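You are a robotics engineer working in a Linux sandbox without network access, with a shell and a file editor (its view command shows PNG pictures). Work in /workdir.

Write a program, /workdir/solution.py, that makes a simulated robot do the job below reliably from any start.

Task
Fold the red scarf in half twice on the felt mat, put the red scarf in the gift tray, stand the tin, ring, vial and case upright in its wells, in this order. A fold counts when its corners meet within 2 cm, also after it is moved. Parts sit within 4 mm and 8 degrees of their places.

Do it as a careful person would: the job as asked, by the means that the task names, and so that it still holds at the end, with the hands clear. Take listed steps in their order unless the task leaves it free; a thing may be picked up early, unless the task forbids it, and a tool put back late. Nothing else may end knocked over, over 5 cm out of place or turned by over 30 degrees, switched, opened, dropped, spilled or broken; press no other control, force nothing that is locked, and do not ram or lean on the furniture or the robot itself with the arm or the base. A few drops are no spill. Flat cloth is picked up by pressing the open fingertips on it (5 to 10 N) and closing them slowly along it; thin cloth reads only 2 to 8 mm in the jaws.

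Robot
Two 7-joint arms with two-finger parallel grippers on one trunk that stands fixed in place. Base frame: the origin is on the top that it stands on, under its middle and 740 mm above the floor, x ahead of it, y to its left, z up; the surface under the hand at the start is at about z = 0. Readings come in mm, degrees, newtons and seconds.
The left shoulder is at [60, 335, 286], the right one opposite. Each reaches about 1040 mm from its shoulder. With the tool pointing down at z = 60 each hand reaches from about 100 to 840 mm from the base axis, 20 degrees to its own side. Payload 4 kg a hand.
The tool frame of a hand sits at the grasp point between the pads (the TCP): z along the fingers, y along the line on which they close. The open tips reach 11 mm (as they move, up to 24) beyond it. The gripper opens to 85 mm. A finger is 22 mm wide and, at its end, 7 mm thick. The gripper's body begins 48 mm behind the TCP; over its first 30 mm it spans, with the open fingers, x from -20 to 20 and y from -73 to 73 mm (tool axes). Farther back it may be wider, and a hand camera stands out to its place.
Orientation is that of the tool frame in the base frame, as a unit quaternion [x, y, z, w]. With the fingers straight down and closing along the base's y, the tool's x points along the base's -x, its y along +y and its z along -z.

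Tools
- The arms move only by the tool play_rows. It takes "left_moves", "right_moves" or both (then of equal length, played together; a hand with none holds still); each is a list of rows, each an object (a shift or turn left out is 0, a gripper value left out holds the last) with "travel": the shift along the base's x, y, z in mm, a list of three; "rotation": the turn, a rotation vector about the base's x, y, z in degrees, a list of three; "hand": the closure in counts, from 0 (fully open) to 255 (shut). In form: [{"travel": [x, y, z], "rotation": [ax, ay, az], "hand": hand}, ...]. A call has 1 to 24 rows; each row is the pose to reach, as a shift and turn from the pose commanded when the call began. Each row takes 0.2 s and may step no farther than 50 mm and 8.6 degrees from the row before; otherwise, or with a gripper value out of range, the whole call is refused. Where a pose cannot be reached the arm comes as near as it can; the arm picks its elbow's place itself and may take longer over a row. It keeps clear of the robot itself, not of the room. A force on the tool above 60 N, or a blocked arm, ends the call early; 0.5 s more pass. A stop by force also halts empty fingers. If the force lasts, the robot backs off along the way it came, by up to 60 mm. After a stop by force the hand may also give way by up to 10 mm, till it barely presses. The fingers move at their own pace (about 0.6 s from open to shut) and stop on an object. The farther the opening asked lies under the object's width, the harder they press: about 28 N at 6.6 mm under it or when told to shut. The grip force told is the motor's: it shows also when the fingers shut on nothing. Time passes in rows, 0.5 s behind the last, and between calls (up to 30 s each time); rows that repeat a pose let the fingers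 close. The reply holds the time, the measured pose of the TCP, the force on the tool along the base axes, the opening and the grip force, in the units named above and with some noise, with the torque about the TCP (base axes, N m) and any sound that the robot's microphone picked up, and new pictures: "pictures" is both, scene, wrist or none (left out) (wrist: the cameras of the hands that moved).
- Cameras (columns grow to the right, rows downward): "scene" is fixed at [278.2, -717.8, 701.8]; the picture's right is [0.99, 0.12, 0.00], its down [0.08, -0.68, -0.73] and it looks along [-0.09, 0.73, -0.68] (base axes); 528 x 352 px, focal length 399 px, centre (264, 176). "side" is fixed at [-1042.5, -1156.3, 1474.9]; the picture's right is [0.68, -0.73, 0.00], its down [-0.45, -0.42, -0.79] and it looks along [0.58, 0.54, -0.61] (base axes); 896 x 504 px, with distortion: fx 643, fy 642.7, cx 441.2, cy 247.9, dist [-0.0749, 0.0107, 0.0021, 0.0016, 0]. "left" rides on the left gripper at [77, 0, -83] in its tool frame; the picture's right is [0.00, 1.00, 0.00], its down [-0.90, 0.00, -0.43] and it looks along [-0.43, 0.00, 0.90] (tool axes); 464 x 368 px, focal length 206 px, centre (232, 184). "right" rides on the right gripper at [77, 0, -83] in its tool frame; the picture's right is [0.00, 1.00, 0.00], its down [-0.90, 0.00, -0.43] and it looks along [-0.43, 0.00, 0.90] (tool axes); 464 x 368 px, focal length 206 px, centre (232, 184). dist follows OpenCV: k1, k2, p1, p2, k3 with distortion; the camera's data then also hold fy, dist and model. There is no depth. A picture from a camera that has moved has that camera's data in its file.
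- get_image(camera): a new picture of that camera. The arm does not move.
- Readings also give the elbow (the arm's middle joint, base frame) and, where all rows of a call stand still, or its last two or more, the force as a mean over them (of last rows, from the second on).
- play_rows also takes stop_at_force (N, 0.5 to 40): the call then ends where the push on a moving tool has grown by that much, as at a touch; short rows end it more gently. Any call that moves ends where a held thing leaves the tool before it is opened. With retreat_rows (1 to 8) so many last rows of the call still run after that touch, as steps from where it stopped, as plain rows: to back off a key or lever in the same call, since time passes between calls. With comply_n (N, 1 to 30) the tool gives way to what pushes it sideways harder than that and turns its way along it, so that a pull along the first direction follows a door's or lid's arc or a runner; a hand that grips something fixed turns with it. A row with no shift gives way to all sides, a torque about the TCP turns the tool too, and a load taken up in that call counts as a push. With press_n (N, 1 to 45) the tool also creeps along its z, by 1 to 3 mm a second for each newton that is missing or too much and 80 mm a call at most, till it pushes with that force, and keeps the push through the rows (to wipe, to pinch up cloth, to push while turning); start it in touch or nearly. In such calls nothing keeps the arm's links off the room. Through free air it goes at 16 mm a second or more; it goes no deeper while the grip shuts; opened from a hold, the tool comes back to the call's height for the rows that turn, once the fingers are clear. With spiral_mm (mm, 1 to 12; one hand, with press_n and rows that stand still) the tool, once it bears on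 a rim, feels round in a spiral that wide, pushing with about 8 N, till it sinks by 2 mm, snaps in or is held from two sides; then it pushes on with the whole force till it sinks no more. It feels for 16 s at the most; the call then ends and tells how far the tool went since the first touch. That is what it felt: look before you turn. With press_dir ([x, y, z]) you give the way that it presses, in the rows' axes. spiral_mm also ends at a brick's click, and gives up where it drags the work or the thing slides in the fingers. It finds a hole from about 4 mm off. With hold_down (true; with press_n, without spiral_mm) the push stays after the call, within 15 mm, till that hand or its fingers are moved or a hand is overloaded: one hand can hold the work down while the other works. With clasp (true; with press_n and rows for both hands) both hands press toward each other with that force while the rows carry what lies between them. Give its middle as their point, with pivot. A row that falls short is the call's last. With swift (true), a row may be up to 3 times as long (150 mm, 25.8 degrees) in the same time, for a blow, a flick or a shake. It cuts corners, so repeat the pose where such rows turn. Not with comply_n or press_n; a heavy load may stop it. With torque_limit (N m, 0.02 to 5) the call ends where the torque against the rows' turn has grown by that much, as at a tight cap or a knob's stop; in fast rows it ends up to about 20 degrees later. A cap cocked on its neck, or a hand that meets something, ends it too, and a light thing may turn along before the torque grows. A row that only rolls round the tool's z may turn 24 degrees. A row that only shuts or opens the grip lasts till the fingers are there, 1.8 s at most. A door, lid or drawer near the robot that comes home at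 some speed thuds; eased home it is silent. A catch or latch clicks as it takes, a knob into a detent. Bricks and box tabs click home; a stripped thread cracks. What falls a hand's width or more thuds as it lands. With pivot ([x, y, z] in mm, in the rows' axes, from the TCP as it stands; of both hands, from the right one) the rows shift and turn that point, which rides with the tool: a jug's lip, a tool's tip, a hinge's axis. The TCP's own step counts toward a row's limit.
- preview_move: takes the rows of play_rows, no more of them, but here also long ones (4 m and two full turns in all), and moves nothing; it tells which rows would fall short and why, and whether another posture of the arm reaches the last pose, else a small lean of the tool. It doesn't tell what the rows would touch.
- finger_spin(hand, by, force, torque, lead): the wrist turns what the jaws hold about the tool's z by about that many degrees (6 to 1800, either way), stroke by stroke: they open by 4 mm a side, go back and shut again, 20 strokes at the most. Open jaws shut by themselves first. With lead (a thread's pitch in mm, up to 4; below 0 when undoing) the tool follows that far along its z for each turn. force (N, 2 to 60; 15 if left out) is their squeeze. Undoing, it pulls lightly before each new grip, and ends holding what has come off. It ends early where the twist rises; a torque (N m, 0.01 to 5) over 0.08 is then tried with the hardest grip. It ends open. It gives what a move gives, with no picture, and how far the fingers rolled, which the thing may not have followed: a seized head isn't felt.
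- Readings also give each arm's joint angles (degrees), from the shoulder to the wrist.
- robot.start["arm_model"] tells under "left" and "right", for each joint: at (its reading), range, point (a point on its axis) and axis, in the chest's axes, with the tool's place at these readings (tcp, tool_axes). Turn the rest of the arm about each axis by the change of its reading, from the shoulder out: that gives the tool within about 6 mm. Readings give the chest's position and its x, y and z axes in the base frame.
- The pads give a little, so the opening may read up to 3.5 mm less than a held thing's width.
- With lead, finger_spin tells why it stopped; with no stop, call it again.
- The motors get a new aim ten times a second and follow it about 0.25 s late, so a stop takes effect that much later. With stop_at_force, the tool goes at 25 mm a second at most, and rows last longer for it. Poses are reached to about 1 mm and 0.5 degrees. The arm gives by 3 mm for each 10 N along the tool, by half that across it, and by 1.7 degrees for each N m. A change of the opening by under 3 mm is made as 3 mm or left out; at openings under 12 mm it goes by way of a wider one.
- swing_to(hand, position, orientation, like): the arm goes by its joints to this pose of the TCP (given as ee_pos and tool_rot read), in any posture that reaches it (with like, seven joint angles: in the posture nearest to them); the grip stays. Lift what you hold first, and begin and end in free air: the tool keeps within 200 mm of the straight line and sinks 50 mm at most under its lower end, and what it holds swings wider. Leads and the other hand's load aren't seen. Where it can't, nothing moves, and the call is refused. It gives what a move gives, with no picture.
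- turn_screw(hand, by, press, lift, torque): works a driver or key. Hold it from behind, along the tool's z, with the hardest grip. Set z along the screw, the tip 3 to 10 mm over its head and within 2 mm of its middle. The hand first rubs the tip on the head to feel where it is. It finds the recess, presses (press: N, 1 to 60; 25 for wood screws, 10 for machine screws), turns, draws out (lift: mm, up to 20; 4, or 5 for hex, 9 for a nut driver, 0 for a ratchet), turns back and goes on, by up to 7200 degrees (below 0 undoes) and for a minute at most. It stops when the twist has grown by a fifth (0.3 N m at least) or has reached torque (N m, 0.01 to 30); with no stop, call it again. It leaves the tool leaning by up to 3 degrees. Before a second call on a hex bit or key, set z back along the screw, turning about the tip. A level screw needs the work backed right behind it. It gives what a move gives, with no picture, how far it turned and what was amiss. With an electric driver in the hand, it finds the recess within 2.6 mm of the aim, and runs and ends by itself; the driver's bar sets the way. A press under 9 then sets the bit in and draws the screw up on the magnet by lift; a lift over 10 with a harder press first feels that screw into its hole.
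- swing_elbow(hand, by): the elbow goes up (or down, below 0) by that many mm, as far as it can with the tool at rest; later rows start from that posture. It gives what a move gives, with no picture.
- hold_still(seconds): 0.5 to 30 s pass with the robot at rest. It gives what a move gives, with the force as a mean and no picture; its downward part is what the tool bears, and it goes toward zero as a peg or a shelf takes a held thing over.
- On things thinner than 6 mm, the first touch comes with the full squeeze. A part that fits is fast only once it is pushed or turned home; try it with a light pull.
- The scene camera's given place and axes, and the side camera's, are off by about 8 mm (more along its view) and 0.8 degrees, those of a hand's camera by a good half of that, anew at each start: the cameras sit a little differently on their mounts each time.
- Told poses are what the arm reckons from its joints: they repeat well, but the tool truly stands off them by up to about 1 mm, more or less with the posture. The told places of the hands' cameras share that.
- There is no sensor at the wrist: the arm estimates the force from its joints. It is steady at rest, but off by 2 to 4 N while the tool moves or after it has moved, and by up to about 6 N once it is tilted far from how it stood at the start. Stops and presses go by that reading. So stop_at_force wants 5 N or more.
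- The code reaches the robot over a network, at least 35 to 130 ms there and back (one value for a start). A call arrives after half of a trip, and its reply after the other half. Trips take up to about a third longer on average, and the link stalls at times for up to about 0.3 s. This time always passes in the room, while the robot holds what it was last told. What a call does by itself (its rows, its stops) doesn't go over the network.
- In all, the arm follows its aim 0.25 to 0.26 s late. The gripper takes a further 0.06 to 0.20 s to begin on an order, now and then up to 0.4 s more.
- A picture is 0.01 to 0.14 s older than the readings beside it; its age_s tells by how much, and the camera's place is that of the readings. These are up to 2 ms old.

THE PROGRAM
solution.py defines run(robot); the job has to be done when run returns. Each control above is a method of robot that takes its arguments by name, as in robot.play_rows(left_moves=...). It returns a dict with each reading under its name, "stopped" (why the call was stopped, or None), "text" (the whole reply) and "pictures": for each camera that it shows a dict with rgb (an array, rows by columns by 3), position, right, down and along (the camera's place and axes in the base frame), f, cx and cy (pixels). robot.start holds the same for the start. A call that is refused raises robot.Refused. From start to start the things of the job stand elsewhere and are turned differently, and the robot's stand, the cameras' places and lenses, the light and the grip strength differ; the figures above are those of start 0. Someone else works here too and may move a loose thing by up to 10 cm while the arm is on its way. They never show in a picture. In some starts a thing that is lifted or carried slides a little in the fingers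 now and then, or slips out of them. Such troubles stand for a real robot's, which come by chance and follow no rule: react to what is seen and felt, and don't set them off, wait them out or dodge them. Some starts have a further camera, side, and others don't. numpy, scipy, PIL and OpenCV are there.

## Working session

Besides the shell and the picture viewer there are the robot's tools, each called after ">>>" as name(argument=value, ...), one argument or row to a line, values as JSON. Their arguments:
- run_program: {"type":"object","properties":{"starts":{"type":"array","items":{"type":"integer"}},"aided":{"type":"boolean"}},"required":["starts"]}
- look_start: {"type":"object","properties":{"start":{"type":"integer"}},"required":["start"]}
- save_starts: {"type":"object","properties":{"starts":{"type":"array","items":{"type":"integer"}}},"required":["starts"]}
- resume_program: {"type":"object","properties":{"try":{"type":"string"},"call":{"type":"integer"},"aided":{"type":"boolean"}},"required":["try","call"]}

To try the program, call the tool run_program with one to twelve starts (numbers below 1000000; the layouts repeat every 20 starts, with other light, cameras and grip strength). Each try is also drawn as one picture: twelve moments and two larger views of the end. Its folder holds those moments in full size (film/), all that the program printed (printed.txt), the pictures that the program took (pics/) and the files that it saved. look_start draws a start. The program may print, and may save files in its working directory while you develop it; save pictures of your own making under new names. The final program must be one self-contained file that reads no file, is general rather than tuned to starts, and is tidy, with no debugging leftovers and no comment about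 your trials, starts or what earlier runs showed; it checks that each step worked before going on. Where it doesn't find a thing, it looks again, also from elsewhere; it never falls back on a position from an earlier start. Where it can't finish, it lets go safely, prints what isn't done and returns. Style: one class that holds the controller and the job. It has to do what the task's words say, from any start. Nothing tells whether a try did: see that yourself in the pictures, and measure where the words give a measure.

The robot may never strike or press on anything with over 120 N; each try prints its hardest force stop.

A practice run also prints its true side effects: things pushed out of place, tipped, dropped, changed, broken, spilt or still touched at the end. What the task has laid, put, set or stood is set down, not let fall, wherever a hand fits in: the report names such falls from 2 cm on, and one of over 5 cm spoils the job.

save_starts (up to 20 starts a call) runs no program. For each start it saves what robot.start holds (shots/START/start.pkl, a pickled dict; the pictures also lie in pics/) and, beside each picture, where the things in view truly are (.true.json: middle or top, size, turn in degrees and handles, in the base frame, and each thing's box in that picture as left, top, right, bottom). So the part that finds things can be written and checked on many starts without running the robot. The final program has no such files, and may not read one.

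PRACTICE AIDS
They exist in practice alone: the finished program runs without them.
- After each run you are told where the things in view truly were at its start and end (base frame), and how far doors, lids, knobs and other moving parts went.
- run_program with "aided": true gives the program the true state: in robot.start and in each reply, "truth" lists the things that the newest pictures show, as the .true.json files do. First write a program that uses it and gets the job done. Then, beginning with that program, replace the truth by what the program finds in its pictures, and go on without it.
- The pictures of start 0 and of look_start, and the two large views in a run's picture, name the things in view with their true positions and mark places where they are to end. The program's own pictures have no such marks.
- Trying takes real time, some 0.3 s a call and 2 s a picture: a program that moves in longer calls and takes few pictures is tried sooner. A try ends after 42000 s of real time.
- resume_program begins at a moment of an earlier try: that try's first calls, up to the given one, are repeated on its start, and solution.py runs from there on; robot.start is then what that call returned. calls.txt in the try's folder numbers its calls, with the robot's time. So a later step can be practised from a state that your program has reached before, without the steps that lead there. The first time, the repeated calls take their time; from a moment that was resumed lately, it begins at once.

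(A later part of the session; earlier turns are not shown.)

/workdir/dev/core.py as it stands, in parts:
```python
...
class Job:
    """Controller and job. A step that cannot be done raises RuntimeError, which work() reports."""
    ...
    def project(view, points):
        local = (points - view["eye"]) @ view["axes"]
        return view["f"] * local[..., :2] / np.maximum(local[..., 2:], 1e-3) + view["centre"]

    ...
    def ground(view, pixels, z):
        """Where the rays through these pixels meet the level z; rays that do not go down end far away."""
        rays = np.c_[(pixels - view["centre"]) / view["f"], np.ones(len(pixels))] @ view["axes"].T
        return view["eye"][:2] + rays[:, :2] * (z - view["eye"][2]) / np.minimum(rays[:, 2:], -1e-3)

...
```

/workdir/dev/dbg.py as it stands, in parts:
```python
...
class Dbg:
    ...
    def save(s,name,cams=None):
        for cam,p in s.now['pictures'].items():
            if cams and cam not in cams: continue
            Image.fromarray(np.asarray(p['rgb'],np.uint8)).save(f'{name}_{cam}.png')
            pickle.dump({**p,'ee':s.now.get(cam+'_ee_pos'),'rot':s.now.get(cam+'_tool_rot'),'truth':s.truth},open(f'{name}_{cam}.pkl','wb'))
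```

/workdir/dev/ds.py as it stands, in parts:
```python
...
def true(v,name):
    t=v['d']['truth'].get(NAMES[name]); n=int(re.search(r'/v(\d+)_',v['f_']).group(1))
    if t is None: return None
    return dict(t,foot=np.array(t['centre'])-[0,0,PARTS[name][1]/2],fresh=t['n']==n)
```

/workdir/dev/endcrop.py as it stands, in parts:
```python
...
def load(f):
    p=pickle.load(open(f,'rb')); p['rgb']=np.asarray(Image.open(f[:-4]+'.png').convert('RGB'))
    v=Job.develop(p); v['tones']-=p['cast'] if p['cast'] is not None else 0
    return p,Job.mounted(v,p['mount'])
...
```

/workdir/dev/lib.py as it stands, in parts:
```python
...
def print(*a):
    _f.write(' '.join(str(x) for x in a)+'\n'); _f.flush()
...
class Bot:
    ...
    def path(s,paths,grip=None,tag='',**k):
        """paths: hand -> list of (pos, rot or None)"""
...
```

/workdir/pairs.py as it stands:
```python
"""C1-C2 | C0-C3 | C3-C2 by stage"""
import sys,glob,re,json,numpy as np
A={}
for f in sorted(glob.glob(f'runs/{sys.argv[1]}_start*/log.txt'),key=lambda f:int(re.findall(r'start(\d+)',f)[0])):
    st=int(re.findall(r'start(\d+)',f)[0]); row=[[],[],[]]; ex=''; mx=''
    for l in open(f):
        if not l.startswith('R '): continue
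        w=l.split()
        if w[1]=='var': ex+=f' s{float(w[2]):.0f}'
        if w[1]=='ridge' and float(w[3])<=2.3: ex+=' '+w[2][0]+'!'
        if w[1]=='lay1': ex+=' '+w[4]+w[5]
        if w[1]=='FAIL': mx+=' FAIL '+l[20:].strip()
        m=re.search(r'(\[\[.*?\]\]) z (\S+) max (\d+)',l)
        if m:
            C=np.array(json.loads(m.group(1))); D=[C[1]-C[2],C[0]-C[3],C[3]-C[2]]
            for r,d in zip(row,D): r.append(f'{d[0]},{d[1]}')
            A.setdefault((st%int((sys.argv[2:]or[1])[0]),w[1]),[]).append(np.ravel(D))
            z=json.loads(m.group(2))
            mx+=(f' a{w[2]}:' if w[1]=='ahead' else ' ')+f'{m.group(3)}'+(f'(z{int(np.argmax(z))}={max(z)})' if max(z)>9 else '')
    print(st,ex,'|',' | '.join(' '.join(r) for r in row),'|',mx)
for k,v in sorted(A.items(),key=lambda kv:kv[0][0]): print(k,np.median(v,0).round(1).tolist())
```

>>> run_program(
  starts=[1020,1029,1031,1028,1026,1023,329,349,332,335,338,339],
  aided=true,
)

```text
start 1020: the program ran to its end; ended at 177 s after 84 calls; force stops 0; side effects: none; picture: runs/220_start1020/film.png
truly, at the start (base frame, mm): red scarf middle [400.0, 353.0, 3.0], its own corners [[220.0, 533.0, 3.0], [220.0, 173.0, 3.0], [580.0, 173.0, 3.0], [580.0, 533.0, 3.0]], 100% lying open; felt mat top [460.0, 373.0, 3.0], turned 90.0 degrees; gift tray top [292.0, -37.0, 4.0], turned 90.0 degrees; hair pin tin middle [81.0, -224.0, 13.0], turned -163.0 degrees; wooden scarf ring middle [187.0, -309.0, 13.0], turned 4.0 degrees; glitter vial middle [101.0, -143.0, 21.0], turned -26.0 degrees; brooch case middle [392.0, -306.0, 15.0], turned -133.0 degrees; small wicker basket middle [504.0, -78.0, 20.0], turned -91.0 degrees; gift tray middle [292.0, -77.0, 15.0], turned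 -90.0 degrees; bare hair stick middle [232.0, -446.0, 22.0], turned -90.0 degrees; bare hair stick middle [232.0, -484.0, 22.0], turned -90.0 degrees
truly, at the end (base frame, mm): red scarf middle [285.0, -39.0, 9.0], its own corners [[345.0, -134.0, 17.0], [360.0, -125.0, 4.0], [345.0, -138.0, 4.0], [345.0, -130.0, 11.0]], 19% lying open; felt mat top [460.0, 373.0, 3.0], turned 90.0 degrees; gift tray top [292.0, -37.0, 4.0], turned 90.0 degrees; hair pin tin middle [81.0, -224.0, 13.0], turned -163.0 degrees; wooden scarf ring middle [187.0, -309.0, 13.0], turned 4.0 degrees; glitter vial middle [101.0, -143.0, 21.0], turned -26.0 degrees; brooch case middle [392.0, -306.0, 15.0], turned -133.0 degrees; gift tray middle [292.0, -77.0, 15.0], turned -90.0 degrees; small wicker basket middle [504.0, -78.0, 20.0], turned -91.0 degrees; bare hair stick middle [232.0, -446.0, 22.0], turned -90.0 degrees; bare hair stick middle [232.0, -484.0, 22.0], turned -90.0 degrees; folded teal t-shirt middle [345.0, 768.0, 31.0], turned -89.0 degrees; stick rest middle [210.0, -485.0, 11.0], turned -90.0 degrees; folded teal t-shirt middle [355.0, 772.0, 10.0], turned -91.0 degrees; bare hair stick middle [232.0, -522.0, 22.0], turned -90.0 degrees

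start 1029: the program ran to its end; ended at 172 s after 84 calls; force stops 0; side effects: none; picture: runs/220_start1029/film.png
truly, at the start (base frame, mm): red scarf middle [350.0, -97.0, 3.0], its own corners [[170.0, 83.0, 3.0], [170.0, -277.0, 3.0], [530.0, -277.0, 3.0], [530.0, 83.0, 3.0]], 100% lying open; felt mat top [410.0, -77.0, 3.0], turned 90.0 degrees; gift tray top [242.0, -488.0, 4.0], turned 90.0 degrees; hair pin tin middle [11.0, -748.0, 13.0], turned 102.0 degrees; wooden scarf ring middle [230.0, -786.0, 13.0], turned 176.0 degrees; glitter vial middle [86.0, -677.0, 21.0], turned -39.0 degrees; brooch case middle [464.0, -746.0, 15.0], turned -91.0 degrees; small wicker basket middle [462.0, -536.0, 20.0], turned -96.0 degrees; gift tray middle [242.0, -528.0, 15.0], turned -90.0 degrees
truly, at the end (base frame, mm): red scarf middle [245.0, -479.0, 8.0], its own corners [[334.0, -559.0, 6.0], [327.0, -555.0, 4.0], [322.0, -564.0, 5.0], [329.0, -559.0, 5.0]], 20% lying open; felt mat top [410.0, -77.0, 3.0], turned 90.0 degrees; gift tray top [242.0, -488.0, 4.0], turned 90.0 degrees; hair pin tin middle [11.0, -748.0, 13.0], turned 102.0 degrees; wooden scarf ring middle [230.0, -786.0, 13.0], turned 176.0 degrees; glitter vial middle [86.0, -677.0, 21.0], turned -39.0 degrees; brooch case middle [464.0, -746.0, 15.0], turned -91.0 degrees; gift tray middle [242.0, -528.0, 15.0], turned -90.0 degrees; small wicker basket middle [462.0, -536.0, 20.0], turned -96.0 degrees; folded teal t-shirt middle [295.0, 318.0, 31.0], turned -89.0 degrees; folded teal t-shirt middle [305.0, 322.0, 10.0], turned -91.0 degrees; bare hair stick middle [182.0, -897.0, 22.0], turned -90.0 degrees; teal t-shirt middle [598.0, 402.0, 40.0],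 its own corners (two of the hem, then the upper outer ends) [[519.0, 397.0, 9.0], [591.0, 406.0, 9.0], [647.0, 303.0, 9.0], [543.0, 479.0, 9.0]], the middle of its top edge [682.0, 379.0, 13.0], 20% lying open; wicker basket middle [595.0, 392.0, 45.0], turned -90.0 degrees; bare hair stick middle [182.0, -935.0, 22.0], turned -90.0 degrees; stick rest middle [160.0, -935.0, 11.0], turned -90.0 degrees

start 1031: the program ran to its end; ended at 187 s after 89 calls; force stops 0; side effects: none; picture: runs/220_start1031/film.png
truly, at the start (base frame, mm): red scarf middle [400.0, 53.0, 3.0], its own corners [[220.0, 233.0, 3.0], [220.0, -127.0, 3.0], [580.0, -127.0, 3.0], [580.0, 233.0, 3.0]], 100% lying open; felt mat top [460.0, 73.0, 3.0], turned 90.0 degrees; gift tray top [292.0, -338.0, 4.0], turned 90.0 degrees; hair pin tin middle [388.0, -616.0, 13.0], turned -72.0 degrees; wooden scarf ring middle [167.0, -580.0, 13.0], turned 93.0 degrees; glitter vial middle [100.0, -637.0, 21.0], turned 35.0 degrees; brooch case middle [512.0, -626.0, 15.0], turned 39.0 degrees; bare hair stick middle [232.0, -823.0, 22.0], turned -90.0 degrees; bare hair stick middle [232.0, -785.0, 22.0], turned -90.0 degrees; bare hair stick middle [232.0, -747.0, 22.0], turned -90.0 degrees; stick rest middle [210.0, -785.0, 11.0], turned -90.0 degrees; spacer bead middle [160.0, -930.0, 8.0], turned -90.0 degrees; pearl bead middle [210.0, -930.0, 11.0], turned -90.0 degrees; pearl bead middle [260.0, -930.0, 11.0], turned -90.0 degrees; bead tray middle [210.0, -1030.0, 5.0], turned -90.0 degrees; small wicker basket middle [522.0, -392.0, 20.0], turned -99.0 degrees
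truly, at the end (base frame, mm): red scarf middle [294.0, -334.0, 9.0], its own corners [[373.0, -419.0, 11.0], [373.0, -417.0, 4.0], [368.0, -425.0, 5.0], [367.0, -420.0, 10.0]], 20% lying open; felt mat top [460.0, 73.0, 3.0], turned 90.0 degrees; gift tray top [292.0, -338.0, 4.0], turned 90.0 degrees; hair pin tin middle [388.0, -616.0, 13.0], turned -72.0 degrees; wooden scarf ring middle [167.0, -580.0, 13.0], turned 93.0 degrees; glitter vial middle [100.0, -637.0, 21.0], turned 35.0 degrees; brooch case middle [512.0, -626.0, 15.0], turned 39.0 degrees; gift tray middle [292.0, -378.0, 15.0], turned -90.0 degrees; small wicker basket middle [522.0, -392.0, 20.0], turned -99.0 degrees; folded teal t-shirt middle [345.0, 468.0, 31.0], turned -89.0 degrees; bare hair stick middle [232.0, -747.0, 22.0], turned -90.0 degrees; folded teal t-shirt middle [355.0, 472.0, 10.0], turned -91.0 degrees; bare hair stick middle [232.0, -785.0, 22.0], turned -90.0 degrees; stick rest middle [210.0, -785.0, 11.0], turned -90.0 degrees; bare hair stick middle [232.0, -823.0, 22.0], turned -90.0 degrees

start 1028: the program ran to its end; ended at 175 s after 84 calls; force stops 0; side effects: none; picture: runs/220_start1028/film.png
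truly, at the start (base frame, mm): red scarf middle [400.0, 353.0, 3.0], its own corners [[220.0, 533.0, 3.0], [220.0, 173.0, 3.0], [580.0, 173.0, 3.0], [580.0, 533.0, 3.0]], 100% lying open; felt mat top [460.0, 373.0, 3.0], turned 90.0 degrees; gift tray top [292.0, -38.0, 4.0], turned 90.0 degrees; hair pin tin middle [267.0, -333.0, 13.0], turned -120.0 degrees; wooden scarf ring middle [85.0, -215.0, 13.0], turned -64.0 degrees; glitter vial middle [418.0, -371.0, 21.0], turned 118.0 degrees; brooch case middle [506.0, -316.0, 15.0], turned 105.0 degrees; small wicker basket middle [502.0, -87.0, 20.0], turned -92.0 degrees; gift tray middle [292.0, -78.0, 15.0], turned -90.0 degrees; bare hair stick middle [232.0, -447.0, 22.0], turned -90.0 degrees
truly, at the end (base frame, mm): red scarf middle [296.0, -32.0, 9.0], its own corners [[379.0, -113.0, 5.0], [376.0, -113.0, 4.0], [370.0, -122.0, 5.0], [372.0, -115.0, 5.0]], 20% lying open; felt mat top [460.0, 373.0, 3.0], turned 90.0 degrees; gift tray top [292.0, -37.0, 4.0], turned 90.0 degrees; hair pin tin middle [267.0, -333.0, 13.0], turned -120.0 degrees; wooden scarf ring middle [85.0, -215.0, 13.0], turned -64.0 degrees; glitter vial middle [418.0, -371.0, 21.0], turned 118.0 degrees; brooch case middle [506.0, -316.0, 15.0], turned 105.0 degrees; gift tray middle [292.0, -77.0, 15.0], turned -90.0 degrees; small wicker basket middle [502.0, -87.0, 20.0], turned -92.0 degrees; bare hair stick middle [232.0, -447.0, 22.0], turned -90.0 degrees; folded teal t-shirt middle [345.0, 768.0, 31.0], turned -89.0 degrees; bare hair stick middle [232.0, -485.0, 22.0], turned -90.0 degrees; folded teal t-shirt middle [355.0, 772.0, 10.0], turned -91.0 degrees; stick rest middle [210.0, -485.0, 11.0], turned -90.0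 degrees; bare hair stick middle [232.0, -523.0, 22.0], turned -90.0 degrees

start 1026: the program ran to its end; ended at 173 s after 85 calls; force stops 0; side effects: none; picture: runs/220_start1026/film.png
truly, at the start (base frame, mm): red scarf middle [400.0, -47.0, 3.0], its own corners [[220.0, 133.0, 3.0], [220.0, -227.0, 3.0], [580.0, -227.0, 3.0], [580.0, 133.0, 3.0]], 100% lying open; felt mat top [460.0, -27.0, 3.0], turned 90.0 degrees; gift tray top [292.0, -438.0, 4.0], turned 90.0 degrees; hair pin tin middle [269.0, -767.0, 13.0], turned 86.0 degrees; wooden scarf ring middle [412.0, -722.0, 13.0], turned 141.0 degrees; glitter vial middle [91.0, -730.0, 21.0], turned -140.0 degrees; brooch case middle [123.0, -661.0, 15.0], turned 90.0 degrees; bare hair stick middle [232.0, -847.0, 22.0], turned -90.0 degrees; bare hair stick middle [232.0, -885.0, 22.0], turned -90.0 degrees; stick rest middle [210.0, -885.0, 11.0], turned -90.0 degrees; bare hair stick middle [232.0, -923.0, 22.0], turned -90.0 degrees; spacer bead middle [160.0, -1030.0, 8.0], turned -90.0 degrees; pearl bead middle [210.0, -1030.0, 11.0], turned -90.0 degrees; pearl bead middle [260.0, -1030.0, 11.0], turned -90.0 degrees; folded teal t-shirt middle [345.0, 368.0, 31.0], turned -89.0 degrees
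truly, at the end (base frame, mm): red scarf middle [297.0, -432.0, 9.0], its own corners [[377.0, -519.0, 6.0], [380.0, -510.0, 4.0], [375.0, -519.0, 5.0], [373.0, -517.0, 5.0]], 19% lying open; felt mat top [460.0, -27.0, 3.0], turned 90.0 degrees; gift tray top [292.0, -438.0, 4.0], turned 90.0 degrees; hair pin tin middle [269.0, -767.0, 13.0], turned 86.0 degrees; wooden scarf ring middle [412.0, -722.0, 13.0], turned 141.0 degrees; glitter vial middle [91.0, -730.0, 21.0], turned -140.0 degrees; brooch case middle [123.0, -661.0, 15.0], turned 90.0 degrees; gift tray middle [292.0, -478.0, 15.0], turned -90.0 degrees; small wicker basket middle [496.0, -487.0, 20.0], turned -90.0 degrees; folded teal t-shirt middle [345.0, 368.0, 31.0], turned -89.0 degrees; folded teal t-shirt middle [355.0, 372.0, 10.0], turned -91.0 degrees; bare hair stick middle [232.0, -847.0, 22.0], turned -90.0 degrees; bare hair stick middle [232.0, -885.0, 22.0], turned -90.0 degrees; stick rest middle [210.0, -885.0, 11.0], turned -90.0 degrees

start 1023: the program ran to its end; ended at 196 s after 90 calls; force stops 0; side effects: none; picture: runs/220_start1023/film.png
truly, at the start (base frame, mm): red scarf middle [400.0, 353.0, 3.0], its own corners [[220.0, 533.0, 3.0], [220.0, 173.0, 3.0], [580.0, 173.0, 3.0], [580.0, 533.0, 3.0]], 100% lying open; felt mat top [460.0, 373.0, 3.0], turned 90.0 degrees; gift tray top [292.0, -37.0, 4.0], turned 90.0 degrees; hair pin tin middle [21.0, -241.0, 13.0], turned 1.0 degrees; wooden scarf ring middle [322.0, -288.0, 13.0], turned 91.0 degrees; glitter vial middle [374.0, -270.0, 21.0], turned -58.0 degrees; brooch case middle [108.0, -138.0, 15.0], turned 102.0 degrees; small wicker basket middle [523.0, -125.0, 20.0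], turned -90.0 degrees; gift tray middle [292.0, -77.0, 15.0], turned -90.0 degrees; bare hair stick middle [232.0, -446.0, 22.0], turned -90.0 degrees
truly, at the end (base frame, mm): red scarf middle [284.0, -30.0, 8.0], its own corners [[366.0, -109.0, 6.0], [372.0, -104.0, 5.0], [364.0, -115.0, 5.0], [358.0, -110.0, 5.0]], 20% lying open; felt mat top [460.0, 373.0, 3.0], turned 90.0 degrees; gift tray top [292.0, -37.0, 4.0], turned 90.0 degrees; hair pin tin middle [21.0, -241.0, 13.0], turned 1.0 degrees; wooden scarf ring middle [322.0, -288.0, 13.0], turned 91.0 degrees; glitter vial middle [374.0, -270.0, 21.0], turned -58.0 degrees; brooch case middle [108.0, -138.0, 15.0], turned 102.0 degrees; gift tray middle [292.0, -77.0, 15.0], turned -90.0 degrees; small wicker basket middle [523.0, -125.0, 20.0], turned -90.0 degrees; bare hair stick middle [232.0, -446.0, 22.0], turned -90.0 degrees; folded teal t-shirt middle [345.0, 768.0, 31.0], turned -89.0 degrees; folded teal t-shirt middle [355.0, 772.0, 10.0], turned -91.0 degrees; bare hair stick middle [232.0, -484.0, 22.0], turned -90.0 degrees; stick rest middle [210.0, -485.0, 11.0], turned -90.0 degrees

start 329: the program ran to its end; ended at 210 s after 105 calls; force stops 0; side effects: none; picture: runs/220_start329/film.png
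truly, at the start (base frame, mm): red scarf middle [350.0, -97.0, 3.0], its own corners [[170.0, 83.0, 3.0], [170.0, -277.0, 3.0], [530.0, -277.0, 3.0], [530.0, 83.0, 3.0]], 100% lying open; felt mat top [410.0, -77.0, 3.0], turned 90.0 degrees; gift tray top [242.0, -487.0, 4.0], turned 90.0 degrees; hair pin tin middle [11.0, -748.0, 13.0], turned 102.0 degrees; wooden scarf ring middle [230.0, -786.0, 13.0], turned 177.0 degrees; glitter vial middle [86.0, -677.0, 21.0], turned -39.0 degrees; brooch case middle [464.0, -746.0, 15.0], turned -91.0 degrees; small wicker basket middle [462.0, -536.0, 20.0], turned -96.0 degrees; gift tray middle [242.0, -527.0, 15.0], turned -90.0 degrees; folded teal t-shirt middle [295.0, 318.0, 31.0], turned -89.0 degrees; folded teal t-shirt middle [305.0, 322.0, 10.0], turned -91.0 degrees
truly, at the end (base frame, mm): red scarf middle [233.0, -484.0, 8.0], its own corners [[304.0, -571.0, 15.0], [317.0, -559.0, 4.0], [316.0, -564.0, 5.0], [301.0, -568.0, 12.0]], 19% lying open; felt mat top [410.0, -77.0, 3.0], turned 90.0 degrees; gift tray top [242.0, -487.0, 4.0], turned 90.0 degrees; hair pin tin middle [11.0, -748.0, 13.0], turned 102.0 degrees; wooden scarf ring middle [230.0, -786.0, 13.0], turned 177.0 degrees; glitter vial middle [86.0, -677.0, 21.0], turned -39.0 degrees; brooch case middle [464.0, -746.0, 15.0], turned -91.0 degrees; gift tray middle [242.0, -527.0, 15.0], turned -90.0 degrees; small wicker basket middle [462.0, -536.0, 20.0], turned -96.0 degrees; folded teal t-shirt middle [295.0, 318.0, 31.0], turned -89.0 degrees; folded teal t-shirt middle [305.0, 322.0, 10.0], turned -91.0 degrees; bare hair stick middle [182.0, -896.0, 22.0], turned -90.0 degrees; bare hair stick middle [182.0, -934.0, 22.0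], turned -90.0 degrees; teal t-shirt middle [598.0, 402.0, 40.0], its own corners (two of the hem, then the upper outer ends) [[519.0, 397.0, 9.0], [591.0, 406.0, 9.0], [647.0, 304.0, 9.0], [543.0, 479.0, 9.0]], the middle of its top edge [682.0, 380.0, 13.0], 20% lying open; stick rest middle [160.0, -935.0, 11.0], turned -90.0 degrees; wicker basket middle [595.0, 393.0, 45.0], turned -90.0 degrees

start 349: the program ran to its end; ended at 115 s after 55 calls; force stops 0; side effects: none; picture: runs/220_start349/film.png
truly, at the start (base frame, mm): red scarf middle [350.0, -97.0, 3.0], its own corners [[170.0, 83.0, 3.0], [170.0, -277.0, 3.0], [530.0, -277.0, 3.0], [530.0, 83.0, 3.0]], 100% lying open; felt mat top [410.0, -77.0, 3.0], turned 90.0 degrees; gift tray top [242.0, -488.0, 4.0], turned 90.0 degrees; hair pin tin middle [11.0, -748.0, 13.0], turned 102.0 degrees; wooden scarf ring middle [230.0, -786.0, 13.0], turned 176.0 degrees; glitter vial middle [86.0, -677.0, 21.0], turned -39.0 degrees; brooch case middle [464.0, -746.0, 15.0], turned -91.0 degrees; bare hair stick middle [182.0, -897.0, 22.0], turned -90.0 degrees; bare hair stick middle [182.0, -935.0, 22.0], turned -90.0 degrees; stick rest middle [160.0, -935.0, 11.0], turned -90.0 degrees; bare hair stick middle [182.0, -973.0, 22.0], turned -90.0 degrees; spacer bead middle [110.0, -1080.0, 8.0], turned -90.0 degrees; pearl bead middle [160.0, -1080.0, 11.0], turned -90.0 degrees; gift tray middle [242.0, -528.0, 15.0], turned -90.0 degrees; pearl bead middle [210.0, -1080.0, 11.0], turned -90.0 degrees
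truly, at the end (base frame, mm): red scarf middle [415.0, -6.0, 10.0], its own corners [[503.0, 153.0, 9.0], [490.0, -163.0, 3.0], [498.0, -162.0, 4.0], [496.0, 132.0, 4.0]], 37% lying open; felt mat top [410.0, -77.0, 3.0], turned 90.0 degrees; gift tray top [242.0, -488.0, 4.0], turned 90.0 degrees; hair pin tin middle [11.0, -748.0, 13.0], turned 102.0 degrees; wooden scarf ring middle [230.0, -786.0, 13.0], turned 176.0 degrees; glitter vial middle [86.0, -677.0, 21.0], turned -39.0 degrees; brooch case middle [464.0, -746.0, 15.0], turned -91.0 degrees; small wicker basket middle [462.0, -536.0, 20.0], turned -96.0 degrees; gift tray middle [242.0, -528.0, 15.0], turned -90.0 degrees; folded teal t-shirt middle [295.0, 318.0, 31.0], turned -89.0 degrees; folded teal t-shirt middle [305.0, 322.0, 10.0], turned -91.0 degrees; wicker basket middle [595.0, 392.0, 45.0], turned -90.0 degrees; teal t-shirt middle [598.0, 402.0, 40.0], its own corners (two of the hem, then the upper outer ends) [[519.0, 397.0, 9.0], [591.0, 406.0, 9.0], [647.0, 303.0, 9.0], [543.0, 479.0, 9.0]], the middle of its top edge [682.0, 379.0, 13.0], 20% lying open
the hands cannot carry the scarf on

start 332: the program ran to its end; ended at 170 s after 82 calls; force stops 0; side effects: none; picture: runs/220_start332/film.png
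truly, at the start (base frame, mm): red scarf middle [350.0, 3.0, 3.0], its own corners [[170.0, 183.0, 3.0], [170.0, -177.0, 3.0], [530.0, -177.0, 3.0], [530.0, 183.0, 3.0]], 100% lying open; felt mat top [410.0, 23.0, 3.0], turned 90.0 degrees; gift tray top [242.0, -388.0, 4.0], turned 90.0 degrees; hair pin tin middle [75.0, -614.0, 13.0], turned 163.0 degrees; wooden scarf ring middle [369.0, -690.0, 13.0], turned 30.0 degrees; glitter vial middle [468.0, -695.0, 21.0], turned -77.0 degrees; brooch case middle [290.0, -664.0, 15.0], turned -11.0 degrees; bare hair stick middle [182.0, -797.0, 22.0], turned -90.0 degrees; bare hair stick middle [182.0, -835.0, 22.0], turned -90.0 degrees; bare hair stick middle [182.0, -873.0, 22.0], turned -90.0 degrees; stick rest middle [160.0, -835.0, 11.0], turned -90.0 degrees; pearl bead middle [210.0, -980.0, 11.0], turned -90.0 degrees; pearl bead middle [160.0, -980.0, 11.0], turned -90.0 degrees; spacer bead middle [110.0, -980.0, 8.0], turned -90.0 degrees; bead tray middle [160.0, -1080.0, 5.0], turned -90.0 degrees; gift tray middle [242.0, -428.0, 15.0], turned -90.0 degrees
truly, at the end (base frame, mm): red scarf middle [245.0, -383.0, 10.0], its own corners [[332.0, -468.0, 5.0], [322.0, -462.0, 4.0], [316.0, -469.0, 5.0], [323.0, -466.0, 5.0]], 19% lying open; felt mat top [410.0, 23.0, 3.0], turned 90.0 degrees; gift tray top [242.0, -388.0, 4.0], turned 90.0 degrees; hair pin tin middle [75.0, -614.0, 13.0], turned 163.0 degrees; wooden scarf ring middle [369.0, -690.0, 13.0], turned 30.0 degrees; glitter vial middle [468.0, -695.0, 21.0], turned -77.0 degrees; brooch case middle [290.0, -664.0, 15.0], turned -11.0 degrees; gift tray middle [242.0, -428.0, 15.0], turned -90.0 degrees; small wicker basket middle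 [457.0, -438.0, 20.0], turned -92.0 degrees; folded teal t-shirt middle [295.0, 418.0, 31.0], turned -89.0 degrees; folded teal t-shirt middle [305.0, 422.0, 10.0], turned -91.0 degrees; bare hair stick middle [182.0, -797.0, 22.0], turned -90.0 degrees; bare hair stick middle [182.0, -835.0, 22.0], turned -90.0 degrees; stick rest middle [160.0, -835.0, 11.0], turned -90.0 degrees; teal t-shirt middle [598.0, 502.0, 40.0], its own corners (two of the hem, then the upper outer ends) [[519.0, 497.0, 9.0], [591.0, 506.0, 9.0], [647.0, 403.0, 9.0], [543.0, 579.0, 9.0]], the middle of its top edge [682.0, 479.0, 13.0], 20% lying open; wicker basket middle [595.0, 492.0, 45.0], turned -90.0 degrees

start 335: the program ran to its end; ended at 175 s after 81 calls; force stops 0; side effects: none; picture: runs/220_start335/film.png
truly, at the start (base frame, mm): red scarf middle [350.0, 3.0, 3.0], its own corners [[170.0, 183.0, 3.0], [170.0, -177.0, 3.0], [530.0, -177.0, 3.0], [530.0, 183.0, 3.0]], 100% lying open; felt mat top [410.0, 23.0, 3.0], turned 90.0 degrees; gift tray top [242.0, -388.0, 4.0], turned 90.0 degrees; hair pin tin middle [44.0, -629.0, 13.0], turned 74.0 degrees; wooden scarf ring middle [260.0, -647.0, 13.0], turned -21.0 degrees; glitter vial middle [366.0, -710.0, 21.0], turned 144.0 degrees; brooch case middle [429.0, -690.0, 15.0], turned -3.0 degrees; bare hair stick middle [182.0, -797.0, 22.0], turned -90.0 degrees; bare hair stick middle [182.0, -835.0, 22.0], turned -90.0 degrees; bare hair stick middle [182.0, -873.0, 22.0], turned -90.0 degrees; stick rest middle [160.0, -835.0, 11.0], turned -90.0 degrees; pearl bead middle [210.0, -980.0, 11.0], turned -90.0 degrees; pearl bead middle [160.0, -980.0, 11.0], turned -90.0 degrees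; spacer bead middle [110.0, -980.0, 8.0], turned -90.0 degrees; bead tray middle [160.0, -1080.0, 5.0], turned -90.0 degrees; gift tray middle [242.0, -428.0, 15.0], turned -90.0 degrees
truly, at the end (base frame, mm): red scarf middle [244.0, -382.0, 8.0], its own corners [[329.0, -463.0, 5.0], [323.0, -462.0, 4.0], [320.0, -470.0, 5.0], [322.0, -465.0, 5.0]], 20% lying open; felt mat top [410.0, 23.0, 3.0], turned 90.0 degrees; gift tray top [242.0, -388.0, 4.0], turned 90.0 degrees; hair pin tin middle [44.0, -629.0, 13.0], turned 74.0 degrees; wooden scarf ring middle [260.0, -647.0, 13.0], turned -21.0 degrees; glitter vial middle [366.0, -710.0, 21.0], turned 144.0 degrees; brooch case middle [429.0, -690.0, 15.0], turned -3.0 degrees; gift tray middle [242.0, -428.0, 15.0], turned -90.0 degrees; small wicker basket middle [490.0, -453.0, 20.0], turned -93.0 degrees; folded teal t-shirt middle [295.0, 418.0, 31.0], turned -89.0 degrees; folded teal t-shirt middle [305.0, 422.0, 10.0], turned -91.0 degrees; bare hair stick middle [182.0, -797.0, 22.0], turned -90.0 degrees; bare hair stick middle [182.0, -835.0, 22.0], turned -90.0 degrees; stick rest middle [160.0, -835.0, 11.0], turned -90.0 degrees; teal t-shirt middle [598.0, 502.0, 40.0], its own corners (two of the hem, then the upper outer ends) [[519.0, 497.0, 9.0], [591.0, 506.0, 9.0], [647.0, 403.0, 9.0], [543.0, 579.0, 9.0]], the middle of its top edge [682.0, 479.0, 13.0], 20% lying open; wicker basket middle [595.0, 492.0, 45.0], turned -90.0 degrees

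start 338: the program ran to its end; ended at 177 s after 82 calls; force stops 0; side effects: none; picture: runs/220_start338/film.png
truly, at the start (base frame, mm): red scarf middle [350.0, 353.0, 3.0], its own corners [[170.0, 533.0, 3.0], [170.0, 173.0, 3.0], [530.0, 173.0, 3.0], [530.0, 533.0, 3.0]], 100% lying open; felt mat top [410.0, 373.0, 3.0], turned 90.0 degrees; gift tray top [242.0, -37.0, 4.0], turned 90.0 degrees; hair pin tin middle [373.0, -303.0, 13.0], turned -97.0 degrees; wooden scarf ring middle [189.0, -349.0, 13.0], turned 143.0 degrees; glitter vial middle [449.0, -348.0, 21.0], turned 24.0 degrees; brooch case middle [179.0, -275.0, 15.0], turned -66.0 degrees; small wicker basket middle [482.0, -85.0, 20.0], turned -90.0 degrees; hair stick pattern card middle [569.0, -645.0, 133.0], turned -90.0 degrees; gift tray middle [242.0, -77.0, 15.0], turned -90.0 degrees; bare hair stick middle [182.0, -446.0, 22.0], turned -90.0 degrees
truly, at the end (base frame, mm): red scarf middle [248.0, -31.0, 9.0], its own corners [[333.0, -112.0, 11.0], [320.0, -111.0, 4.0], [322.0, -122.0, 5.0], [336.0, -109.0, 9.0]], 21% lying open; felt mat top [410.0, 373.0, 3.0], turned 90.0 degrees; gift tray top [242.0, -37.0, 4.0], turned 90.0 degrees; hair pin tin middle [373.0, -303.0, 13.0], turned -97.0 degrees; wooden scarf ring middle [189.0, -349.0, 13.0], turned 143.0 degrees; glitter vial middle [449.0, -348.0, 21.0], turned 24.0 degrees; brooch case middle [179.0, -275.0, 15.0], turned -66.0 degrees; gift tray middle [242.0, -77.0, 15.0], turned -90.0 degrees; small wicker basket middle [482.0, -85.0, 20.0], turned -90.0 degrees; bare hair stick middle [182.0, -446.0, 22.0], turned -90.0 degrees; folded teal t-shirt middle [295.0, 768.0, 31.0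], turned -89.0 degrees; folded teal t-shirt middle [305.0, 772.0, 10.0], turned -91.0 degrees; bare hair stick middle [182.0, -484.0, 22.0], turned -90.0 degrees; stick rest middle [160.0, -485.0, 11.0], turned -90.0 degrees

start 339: the program ran to its end; ended at 170 s after 82 calls; force stops 0; side effects: none; picture: runs/220_start339/film.png
truly, at the start (base frame, mm): red scarf middle [350.0, 3.0, 3.0], its own corners [[170.0, 183.0, 3.0], [170.0, -177.0, 3.0], [530.0, -177.0, 3.0], [530.0, 183.0, 3.0]], 100% lying open; felt mat top [410.0, 23.0, 3.0], turned 90.0 degrees; gift tray top [242.0, -387.0, 4.0], turned 90.0 degrees; hair pin tin middle [191.0, -636.0, 13.0], turned 131.0 degrees; wooden scarf ring middle [418.0, -670.0, 13.0], turned 155.0 degrees; glitter vial middle [38.0, -625.0, 21.0], turned -22.0 degrees; brooch case middle [319.0, -651.0, 15.0], turned -34.0 degrees; bare hair stick middle [182.0, -796.0, 22.0], turned -90.0 degrees; bare hair stick middle [182.0, -834.0, 22.0], turned -90.0 degrees; bare hair stick middle [182.0, -872.0, 22.0], turned -90.0 degrees; stick rest middle [160.0, -835.0, 11.0], turned -90.0 degrees; pearl bead middle [210.0, -980.0, 11.0], turned -90.0 degrees; pearl bead middle [160.0, -980.0, 11.0], turned -90.0 degrees; spacer bead middle [110.0, -980.0, 8.0], turned -90.0 degrees; bead tray middle [160.0, -1080.0, 5.0], turned -90.0 degrees; gift tray middle [242.0, -427.0, 15.0], turned -90.0 degrees
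truly, at the end (base frame, mm): red scarf middle [247.0, -382.0, 9.0], its own corners [[326.0, -467.0, 5.0], [329.0, -462.0, 4.0], [320.0, -472.0, 5.0], [322.0, -466.0, 5.0]], 20% lying open; felt mat top [410.0, 23.0, 3.0], turned 90.0 degrees; gift tray top [242.0, -387.0, 4.0], turned 90.0 degrees; hair pin tin middle [191.0, -636.0, 13.0], turned 131.0 degrees; wooden scarf ring middle [418.0, -670.0, 13.0], turned 155.0 degrees; glitter vial middle [38.0, -625.0, 21.0], turned -22.0 degrees; brooch case middle [319.0, -651.0, 15.0], turned -34.0 degrees; gift tray middle [242.0, -427.0, 15.0], turned -90.0 degrees; small wicker basket middle [489.0, -452.0, 20.0], turned -83.0 degrees; folded teal t-shirt middle [295.0, 418.0, 31.0], turned -89.0 degrees; folded teal t-shirt middle [305.0, 422.0, 10.0], turned -91.0 degrees; bare hair stick middle [182.0, -796.0, 22.0], turned -90.0 degrees; bare hair stick middle [182.0, -834.0, 22.0], turned -90.0 degrees; stick rest middle [160.0, -835.0, 11.0], turned -90.0 degrees; teal t-shirt middle [598.0, 502.0, 40.0], its own corners (two of the hem, then the upper outer ends) [[519.0, 497.0, 9.0], [591.0, 506.0, 9.0], [647.0, 404.0, 9.0], [543.0, 579.0, 9.0]], the middle of its top edge [682.0, 480.0, 13.0], 20% lying open; wicker basket middle [595.0, 493.0, 45.0], turned -90.0 degrees
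```

```bash
cd /workdir; python3 pairs.py 220; grep -n "fold_again" runs/220_start349/log.txt | cut -c1-420 | tail -8; grep -n "fold_again" runs/220_start1029/log.txt | cut -c1-300 | sed -n 5,9p
```

```text
329  s17 r! r! [2,-1][-4,0] | -2,2 -2,2 -2,0 1,3 -4,5 2,4 2,4 | 3,-2 3,-2 4,0 4,-2 6,-6 4,-4 2,-4 | 2,8 -4,4 -7,0 -11,-1 12,3 -15,-4 -14,-4 |  a6:17(z0=18) a2:14(z0=17) 14(z0=17) 13(z0=10) 35(z0=93) 21(z0=16) 21(z0=15)
332  s18 [-4,3][-1,3] | 1,3 1,3 1,4 -2,7 6,7 6,7 | -2,-6 2,-4 8,-1 2,-3 8,-2 9,-2 | 9,0 10,0 8,3 16,6 7,3 7,3 |  a-1:11 13 16 20(z2=70) 15 16
335  s21 [-2,2][-1,2] | 0,2 1,2 -1,3 -1,7 4,8 4,8 | 3,-1 4,0 7,0 10,1 8,2 8,2 | 3,5 4,5 3,5 2,4 2,5 2,5 |  a2:7 9 11 14(z3=66) 11 11
338  s29 [-3,-2][-13,0] | -9,3 -9,3 -8,3 -4,6 -3,10 -2,10 | -3,-5 0,-5 -4,-6 8,-4 -3,-4 -3,-2 | 10,11 13,13 14,15 4,13 13,13 14,12 |  a2:21 24 25 19(z1=70) 19(z0=11) 20(z0=11)
339  s27 [-1,1][-1,1] | 0,2 0,2 -1,2 -4,10 9,10 9,10 | -3,-7 3,-3 3,-3 1,-4 4,-1 4,-1 | 8,9 6,7 3,7 0,11 2,6 2,6 |  a1:12 10 8 14(z3=63) 13 13
349  s33 [-2,-2][-11,-1] |  |  |  |  FAIL the hands cannot carry the scarf on
1020  s19 [0,1][3,3] | 3,5 3,6 3,6 4,8 -7,13 16,13 15,13 | 0,-2 0,-3 0,-1 2,-4 1,-4 -2,-4 0,-4 | 11,13 3,8 4,8 1,10 17,10 1,8 0,8 |  a9:20(z0=16) a2:14(z0=16) 16(z0=17) 10(z0=10) 35(z0=89) 24(z0=19) 22(z0=17)
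1023  s17 [-2,5][2,5] | 2,7 3,8 3,7 7,10 0,13 8,12 8,12 | 5,-3 6,-4 7,-2 5,-2 1,0 8,0 8,0 | 7,16 -1,10 -1,9 -2,8 -1,5 -6,6 -6,6 |  a8:18 a1:9 9 12 18(z3=79) 15 15
1026  s34 [-2,1][-2,1] | -1,0 0,2 0,1 -2,2 -5,9 5,9 5,9 | 4,0 3,-3 4,-2 3,-6 0,-4 4,-2 4,-2 | 8,4 4,3 2,1 2,2 6,2 -2,2 -2,2 |  a5:13 a1:7 7 9 21(z3=72) 10 10
1028  s25 [-5,3][-2,3] | 0,4 0,4 0,3 0,4 0,8 5,9 6,9 | -4,-8 -4,-8 -1,-4 2,0 -1,-2 7,2 7,2 | 14,12 10,10 10,8 7,6 19,14 2,7 2,7 |  a3:18 a1:14 13 11 24(z2=64) 13 13
1029  s24 [-2,2][-1,2] | 1,3 1,3 1,4 -3,7 6,8 5,9 | -3,-4 0,-3 3,0 6,0 6,0 5,0 | 9,5 9,6 8,6 4,5 6,4 7,5 |  a-0:12 12 12 13(z2=68) 15(z0=15) 13
1031  s34 [0,1][-2,2] | 0,2 0,2 0,2 0,3 -12,7 5,8 5,8 | 7,2 8,2 9,4 4,3 1,2 7,1 6,1 | 5,8 -4,2 -2,1 2,3 22,3 -2,5 -1,5 |  a8:16 a1:7 10 8 36(z3=72) 10(z0=12) 10(z0=11)
(0, 'ahead') [0.0, 3.0, 3.0, -3.0, 7.0, 8.0]
(0, 'flip') [0.0, 3.0, 3.0, -2.0, 4.0, 6.0]
(0, 'lifted') [0.0, 3.0, 3.0, -2.0, 3.0, 6.0]
(0, 'hung') [-4.0, 7.0, 1.0, -3.0, 6.0, 5.0]
(0, 'laid') [5.0, 9.0, 6.0, -1.0, 2.0, 5.0]
(0, 'tray') [5.0, 9.0, 5.0, -1.0, 2.0, 5.0]
51:[44 fold_again ] r5 t=92.5 r[326.3,-148.6,110.0] F[0,0,0] w25.5 g0 q[11,24,-30,125,20,36,-145] S[[493,191,3],[485,-169,3],[496,-167,4],[495,193,5]] top26 op0.5
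52:[45 fold_again ] r14 t=95.7 r[482.3,-86.4,240.4] F[-1,-1,0] w85.1 g0 q[-2,38,-57,82,33,77,-56] S[[493,191,3],[485,-169,3],[496,-168,4],[495,193,5]] top26 op0.5
53:[46 fold_again ] r4 t=96.4 r[482.6,-87.3,240.1] F[-1,-1,1] w85.1 g0 q[-2,38,-57,82,33,77,-57]
55:[47 fold_again ] r15 t=99.5 r[441.3,-449.2,240.5] F[2,1,0] w85.1 g0 q[-62,31,-67,99,30,71,-12]
56:[48 fold_again ] r28 t=104.5 l[465.4,40.4,139.6] F[-2,-1,0] w1.7 g44 q[55,72,33,36,-3,117,-28] S[[508,150,9],[490,-162,3],[501,-160,4],[508,131,3]] top138 op0.33 left hand out of reach, approached as far as the arm can: row 18 (row 18: joint 6 at its end (1 is at the shoulder); short by 16.0 mm and 7.0 degrees)
57:[49 fold_again ] r5 t=105.4 l[466.7,34.8,141.5] F[-1,-1,-1] w1.7 g44 q[56,72,32,35,-2,117,-26] S[[513,141,8],[490,-162,3],[501,-160,4],[511,123,3]] top140 op0.33 left hand out of reach, approached as far as the arm can: row 2 (row 2: joint 6 at its end (1 is at the shoulder); short by 9.0 mm and 4.0 degrees)
58:[50 fold_again ] r3 t=106.2 l[466.7,37.2,142.1] F[0,-1,-1] w1.7 g44 q[55,72,32,35,-2,118,-27] S[[512,142,8],[490,-162,3],[501,-160,4],[510,125,3]] top140 op0.33 left hand out of reach, approached as far as the arm can: row 1 (row 1: joint 6 at its end (1 is at the shoulder); short by 4.0 mm and 2.0 degrees)
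59:[51 fold_again ] r4 t=107.2 l[467.4,32.4,140.7] F[-1,0,1] w1.7 g44 q[57,73,36,34,-3,117,-25] S[[513,137,6],[490,-162,3],[501,-160,4],[511,122,3]] top139 op0.33 left hand out of reach, approached as far as the arm can: row 2 (row 2: joint 6 at its end (1 is at the shoulder); short by 6.0 mm and 3.0 degrees)
54:[46 fold_again ] r18 t=99.4 r[441.8,-449.5,240.3] F[-1,0,-1] w85.0 g0 q[-62,31,-68,99,30,71,-13] S[[491,197,3],[495,-163,3],[495,-165,4],[493,195,3]] top25 op0.5
55:[47 fold_again ] r27 t=103.9 l[463.4,44.9,139.3] F[-1,0,-2] w1.8 g30 q[53,71,27,36,0,118,-31] S[[515,158,15],[499,-157,3],[499,-159,4],[509,127,6]] top136 op0.34 left hand out of reach, approached as far as the arm can: row 17 (row 17: joint 6 at its end (1 is at the shoulder); short by 4.0 mm an
56:[48 fold_again ] r7 t=104.8 l[467.5,33.7,140.1] F[-2,-2,-1] w1.8 g29 q[56,72,35,35,-3,117,-25] S[[520,138,8],[499,-157,3],[499,-159,4],[515,119,6]] top137 op0.34 left hand out of reach, approached as far as the arm can: row 2 (row 2: joint 6 at its end (1 is at the shoulder); short by 8.0 mm and 
57:[49 fold_again ] r5 t=105.7 l[468.5,31.4,141.2] F[-1,-1,0] w1.8 g30 q[56,73,35,33,-3,118,-24] S[[522,131,7],[499,-157,3],[499,-159,4],[514,110,3]] top138 op0.33 left hand out of reach, approached as far as the arm can: row 1 (row 1: joint 6 at its end (1 is at the shoulder); short by 5.0 mm and 2
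58:[50 fold_again ] r30 t=110.0 l[350.6,-147.6,37.9] F[2,-1,0] w1.8 g30 q[60,50,3,82,-4,48,34] S[[504,-159,9],[499,-157,3],[498,-160,3],[507,-155,10]] top26 op0.26
```

```bash
cd /workdir; python3 - <<'E'
import json,glob
f=sorted(glob.glob('shots/9/pics/*scene*.true.json')+glob.glob('shots/*9/pics/*scene*.true.json'))[0]
for t in json.load(open(f)):
    if any(k in t['name'] for k in ('mat','shirt','basket')): print({k:v for k,v in t.items() if k not in('box',)})
E
ls runs/220_start1020/*.png | tr '\n' ' '; cat > dev/quad.py <<'E'
"""rectified views of the folded scarf: python3 dev/quad.py tag idx dirs..."""
import sys; sys.path.insert(0,'/workdir/dev')
from endcrop import *
def quad(f,z=4.5,half=125,px=1.6):
    p,v=load(f); C=np.array(p['truth']['red scarf']['own_corners']); m=C[2,:2]+[-85,85]
    g=np.arange(-half,half,1/px); X,Y=np.meshgrid(-g,-g,indexing='ij')
    P=Job.project(v,np.dstack([X+m[0],Y+m[1],np.full(X.shape,z)])).astype(np.float32)
    im=Image.fromarray(cv2.remap(p['rgb'],P[...,0],P[...,1],cv2.INTER_CUBIC)); d=ImageDraw.Draw(im)
    for k,c in enumerate(C):
        q=Job.ground(v,Job.project(v,c[None]),z)[0]-m; u,w=(half-q[1])*px,(half-q[0])*px
        d.ellipse([u-2,w-2,u+2,w+2],fill=['cyan','lime','yellow','blue'][k])
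    d.text((2,2),f[5:40]+' z'+str(np.round(C[:,2]).astype(int).tolist()),fill='black')
    return im
if __name__=='__main__':
    fs=[sorted(glob.glob(f'runs/{d}/v*{sys.argv[1]}_right.pkl'))[int(sys.argv[2])] for d in sys.argv[3:]]
    ims=[quad(f) for f in fs]; W=Image.new('RGB',(400*3,400*((len(ims)+2)//3)))
    for k,i in enumerate(ims): W.paste(i,(400*(k%3),400*(k//3)))
    W.save('t1.png')
E
python3 dev/quad.py crease_ends 0 220_start1020 220_start329 220_start338 220_start335 220_start1026 220_start1031
```

```text
runs/220_start1020/film.png runs/220_start1020/v006_survey_left.png runs/220_start1020/v007_survey_right.png runs/220_start1020/v010_study_scarf_left.png runs/220_start1020/v012_study_scarf_left.png runs/220_start1020/v014_study_scarf_left.png runs/220_start1020/v016_study_scarf_left.png runs/220_start1020/v019_study_scarf_right.png runs/220_start1020/v021_study_scarf_right.png runs/220_start1020/v023_study_scarf_right.png runs/220_start1020/v025_study_scarf_right.png runs/220_start1020/v033_ridge_left.png runs/220_start1020/v034_ridge_right.png runs/220_start1020/v045_fold_again_right.png runs/220_start1020/v050_fold_again_right.png runs/220_start1020/v053_fold_again_right.png runs/220_start1020/v061_crease_ends_right.png runs/220_start1020/v069_left_behind_right.png runs/220_start1020/v079_stow_scarf_right.png runs/220_start1020/v084_pat_right.png Traceback (most recent call last):
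  File "<stdin>", line 4, in <module>
  File "<stdin>", line 4, in <genexpr>
TypeError: string indices must be integers, not 'str'
```

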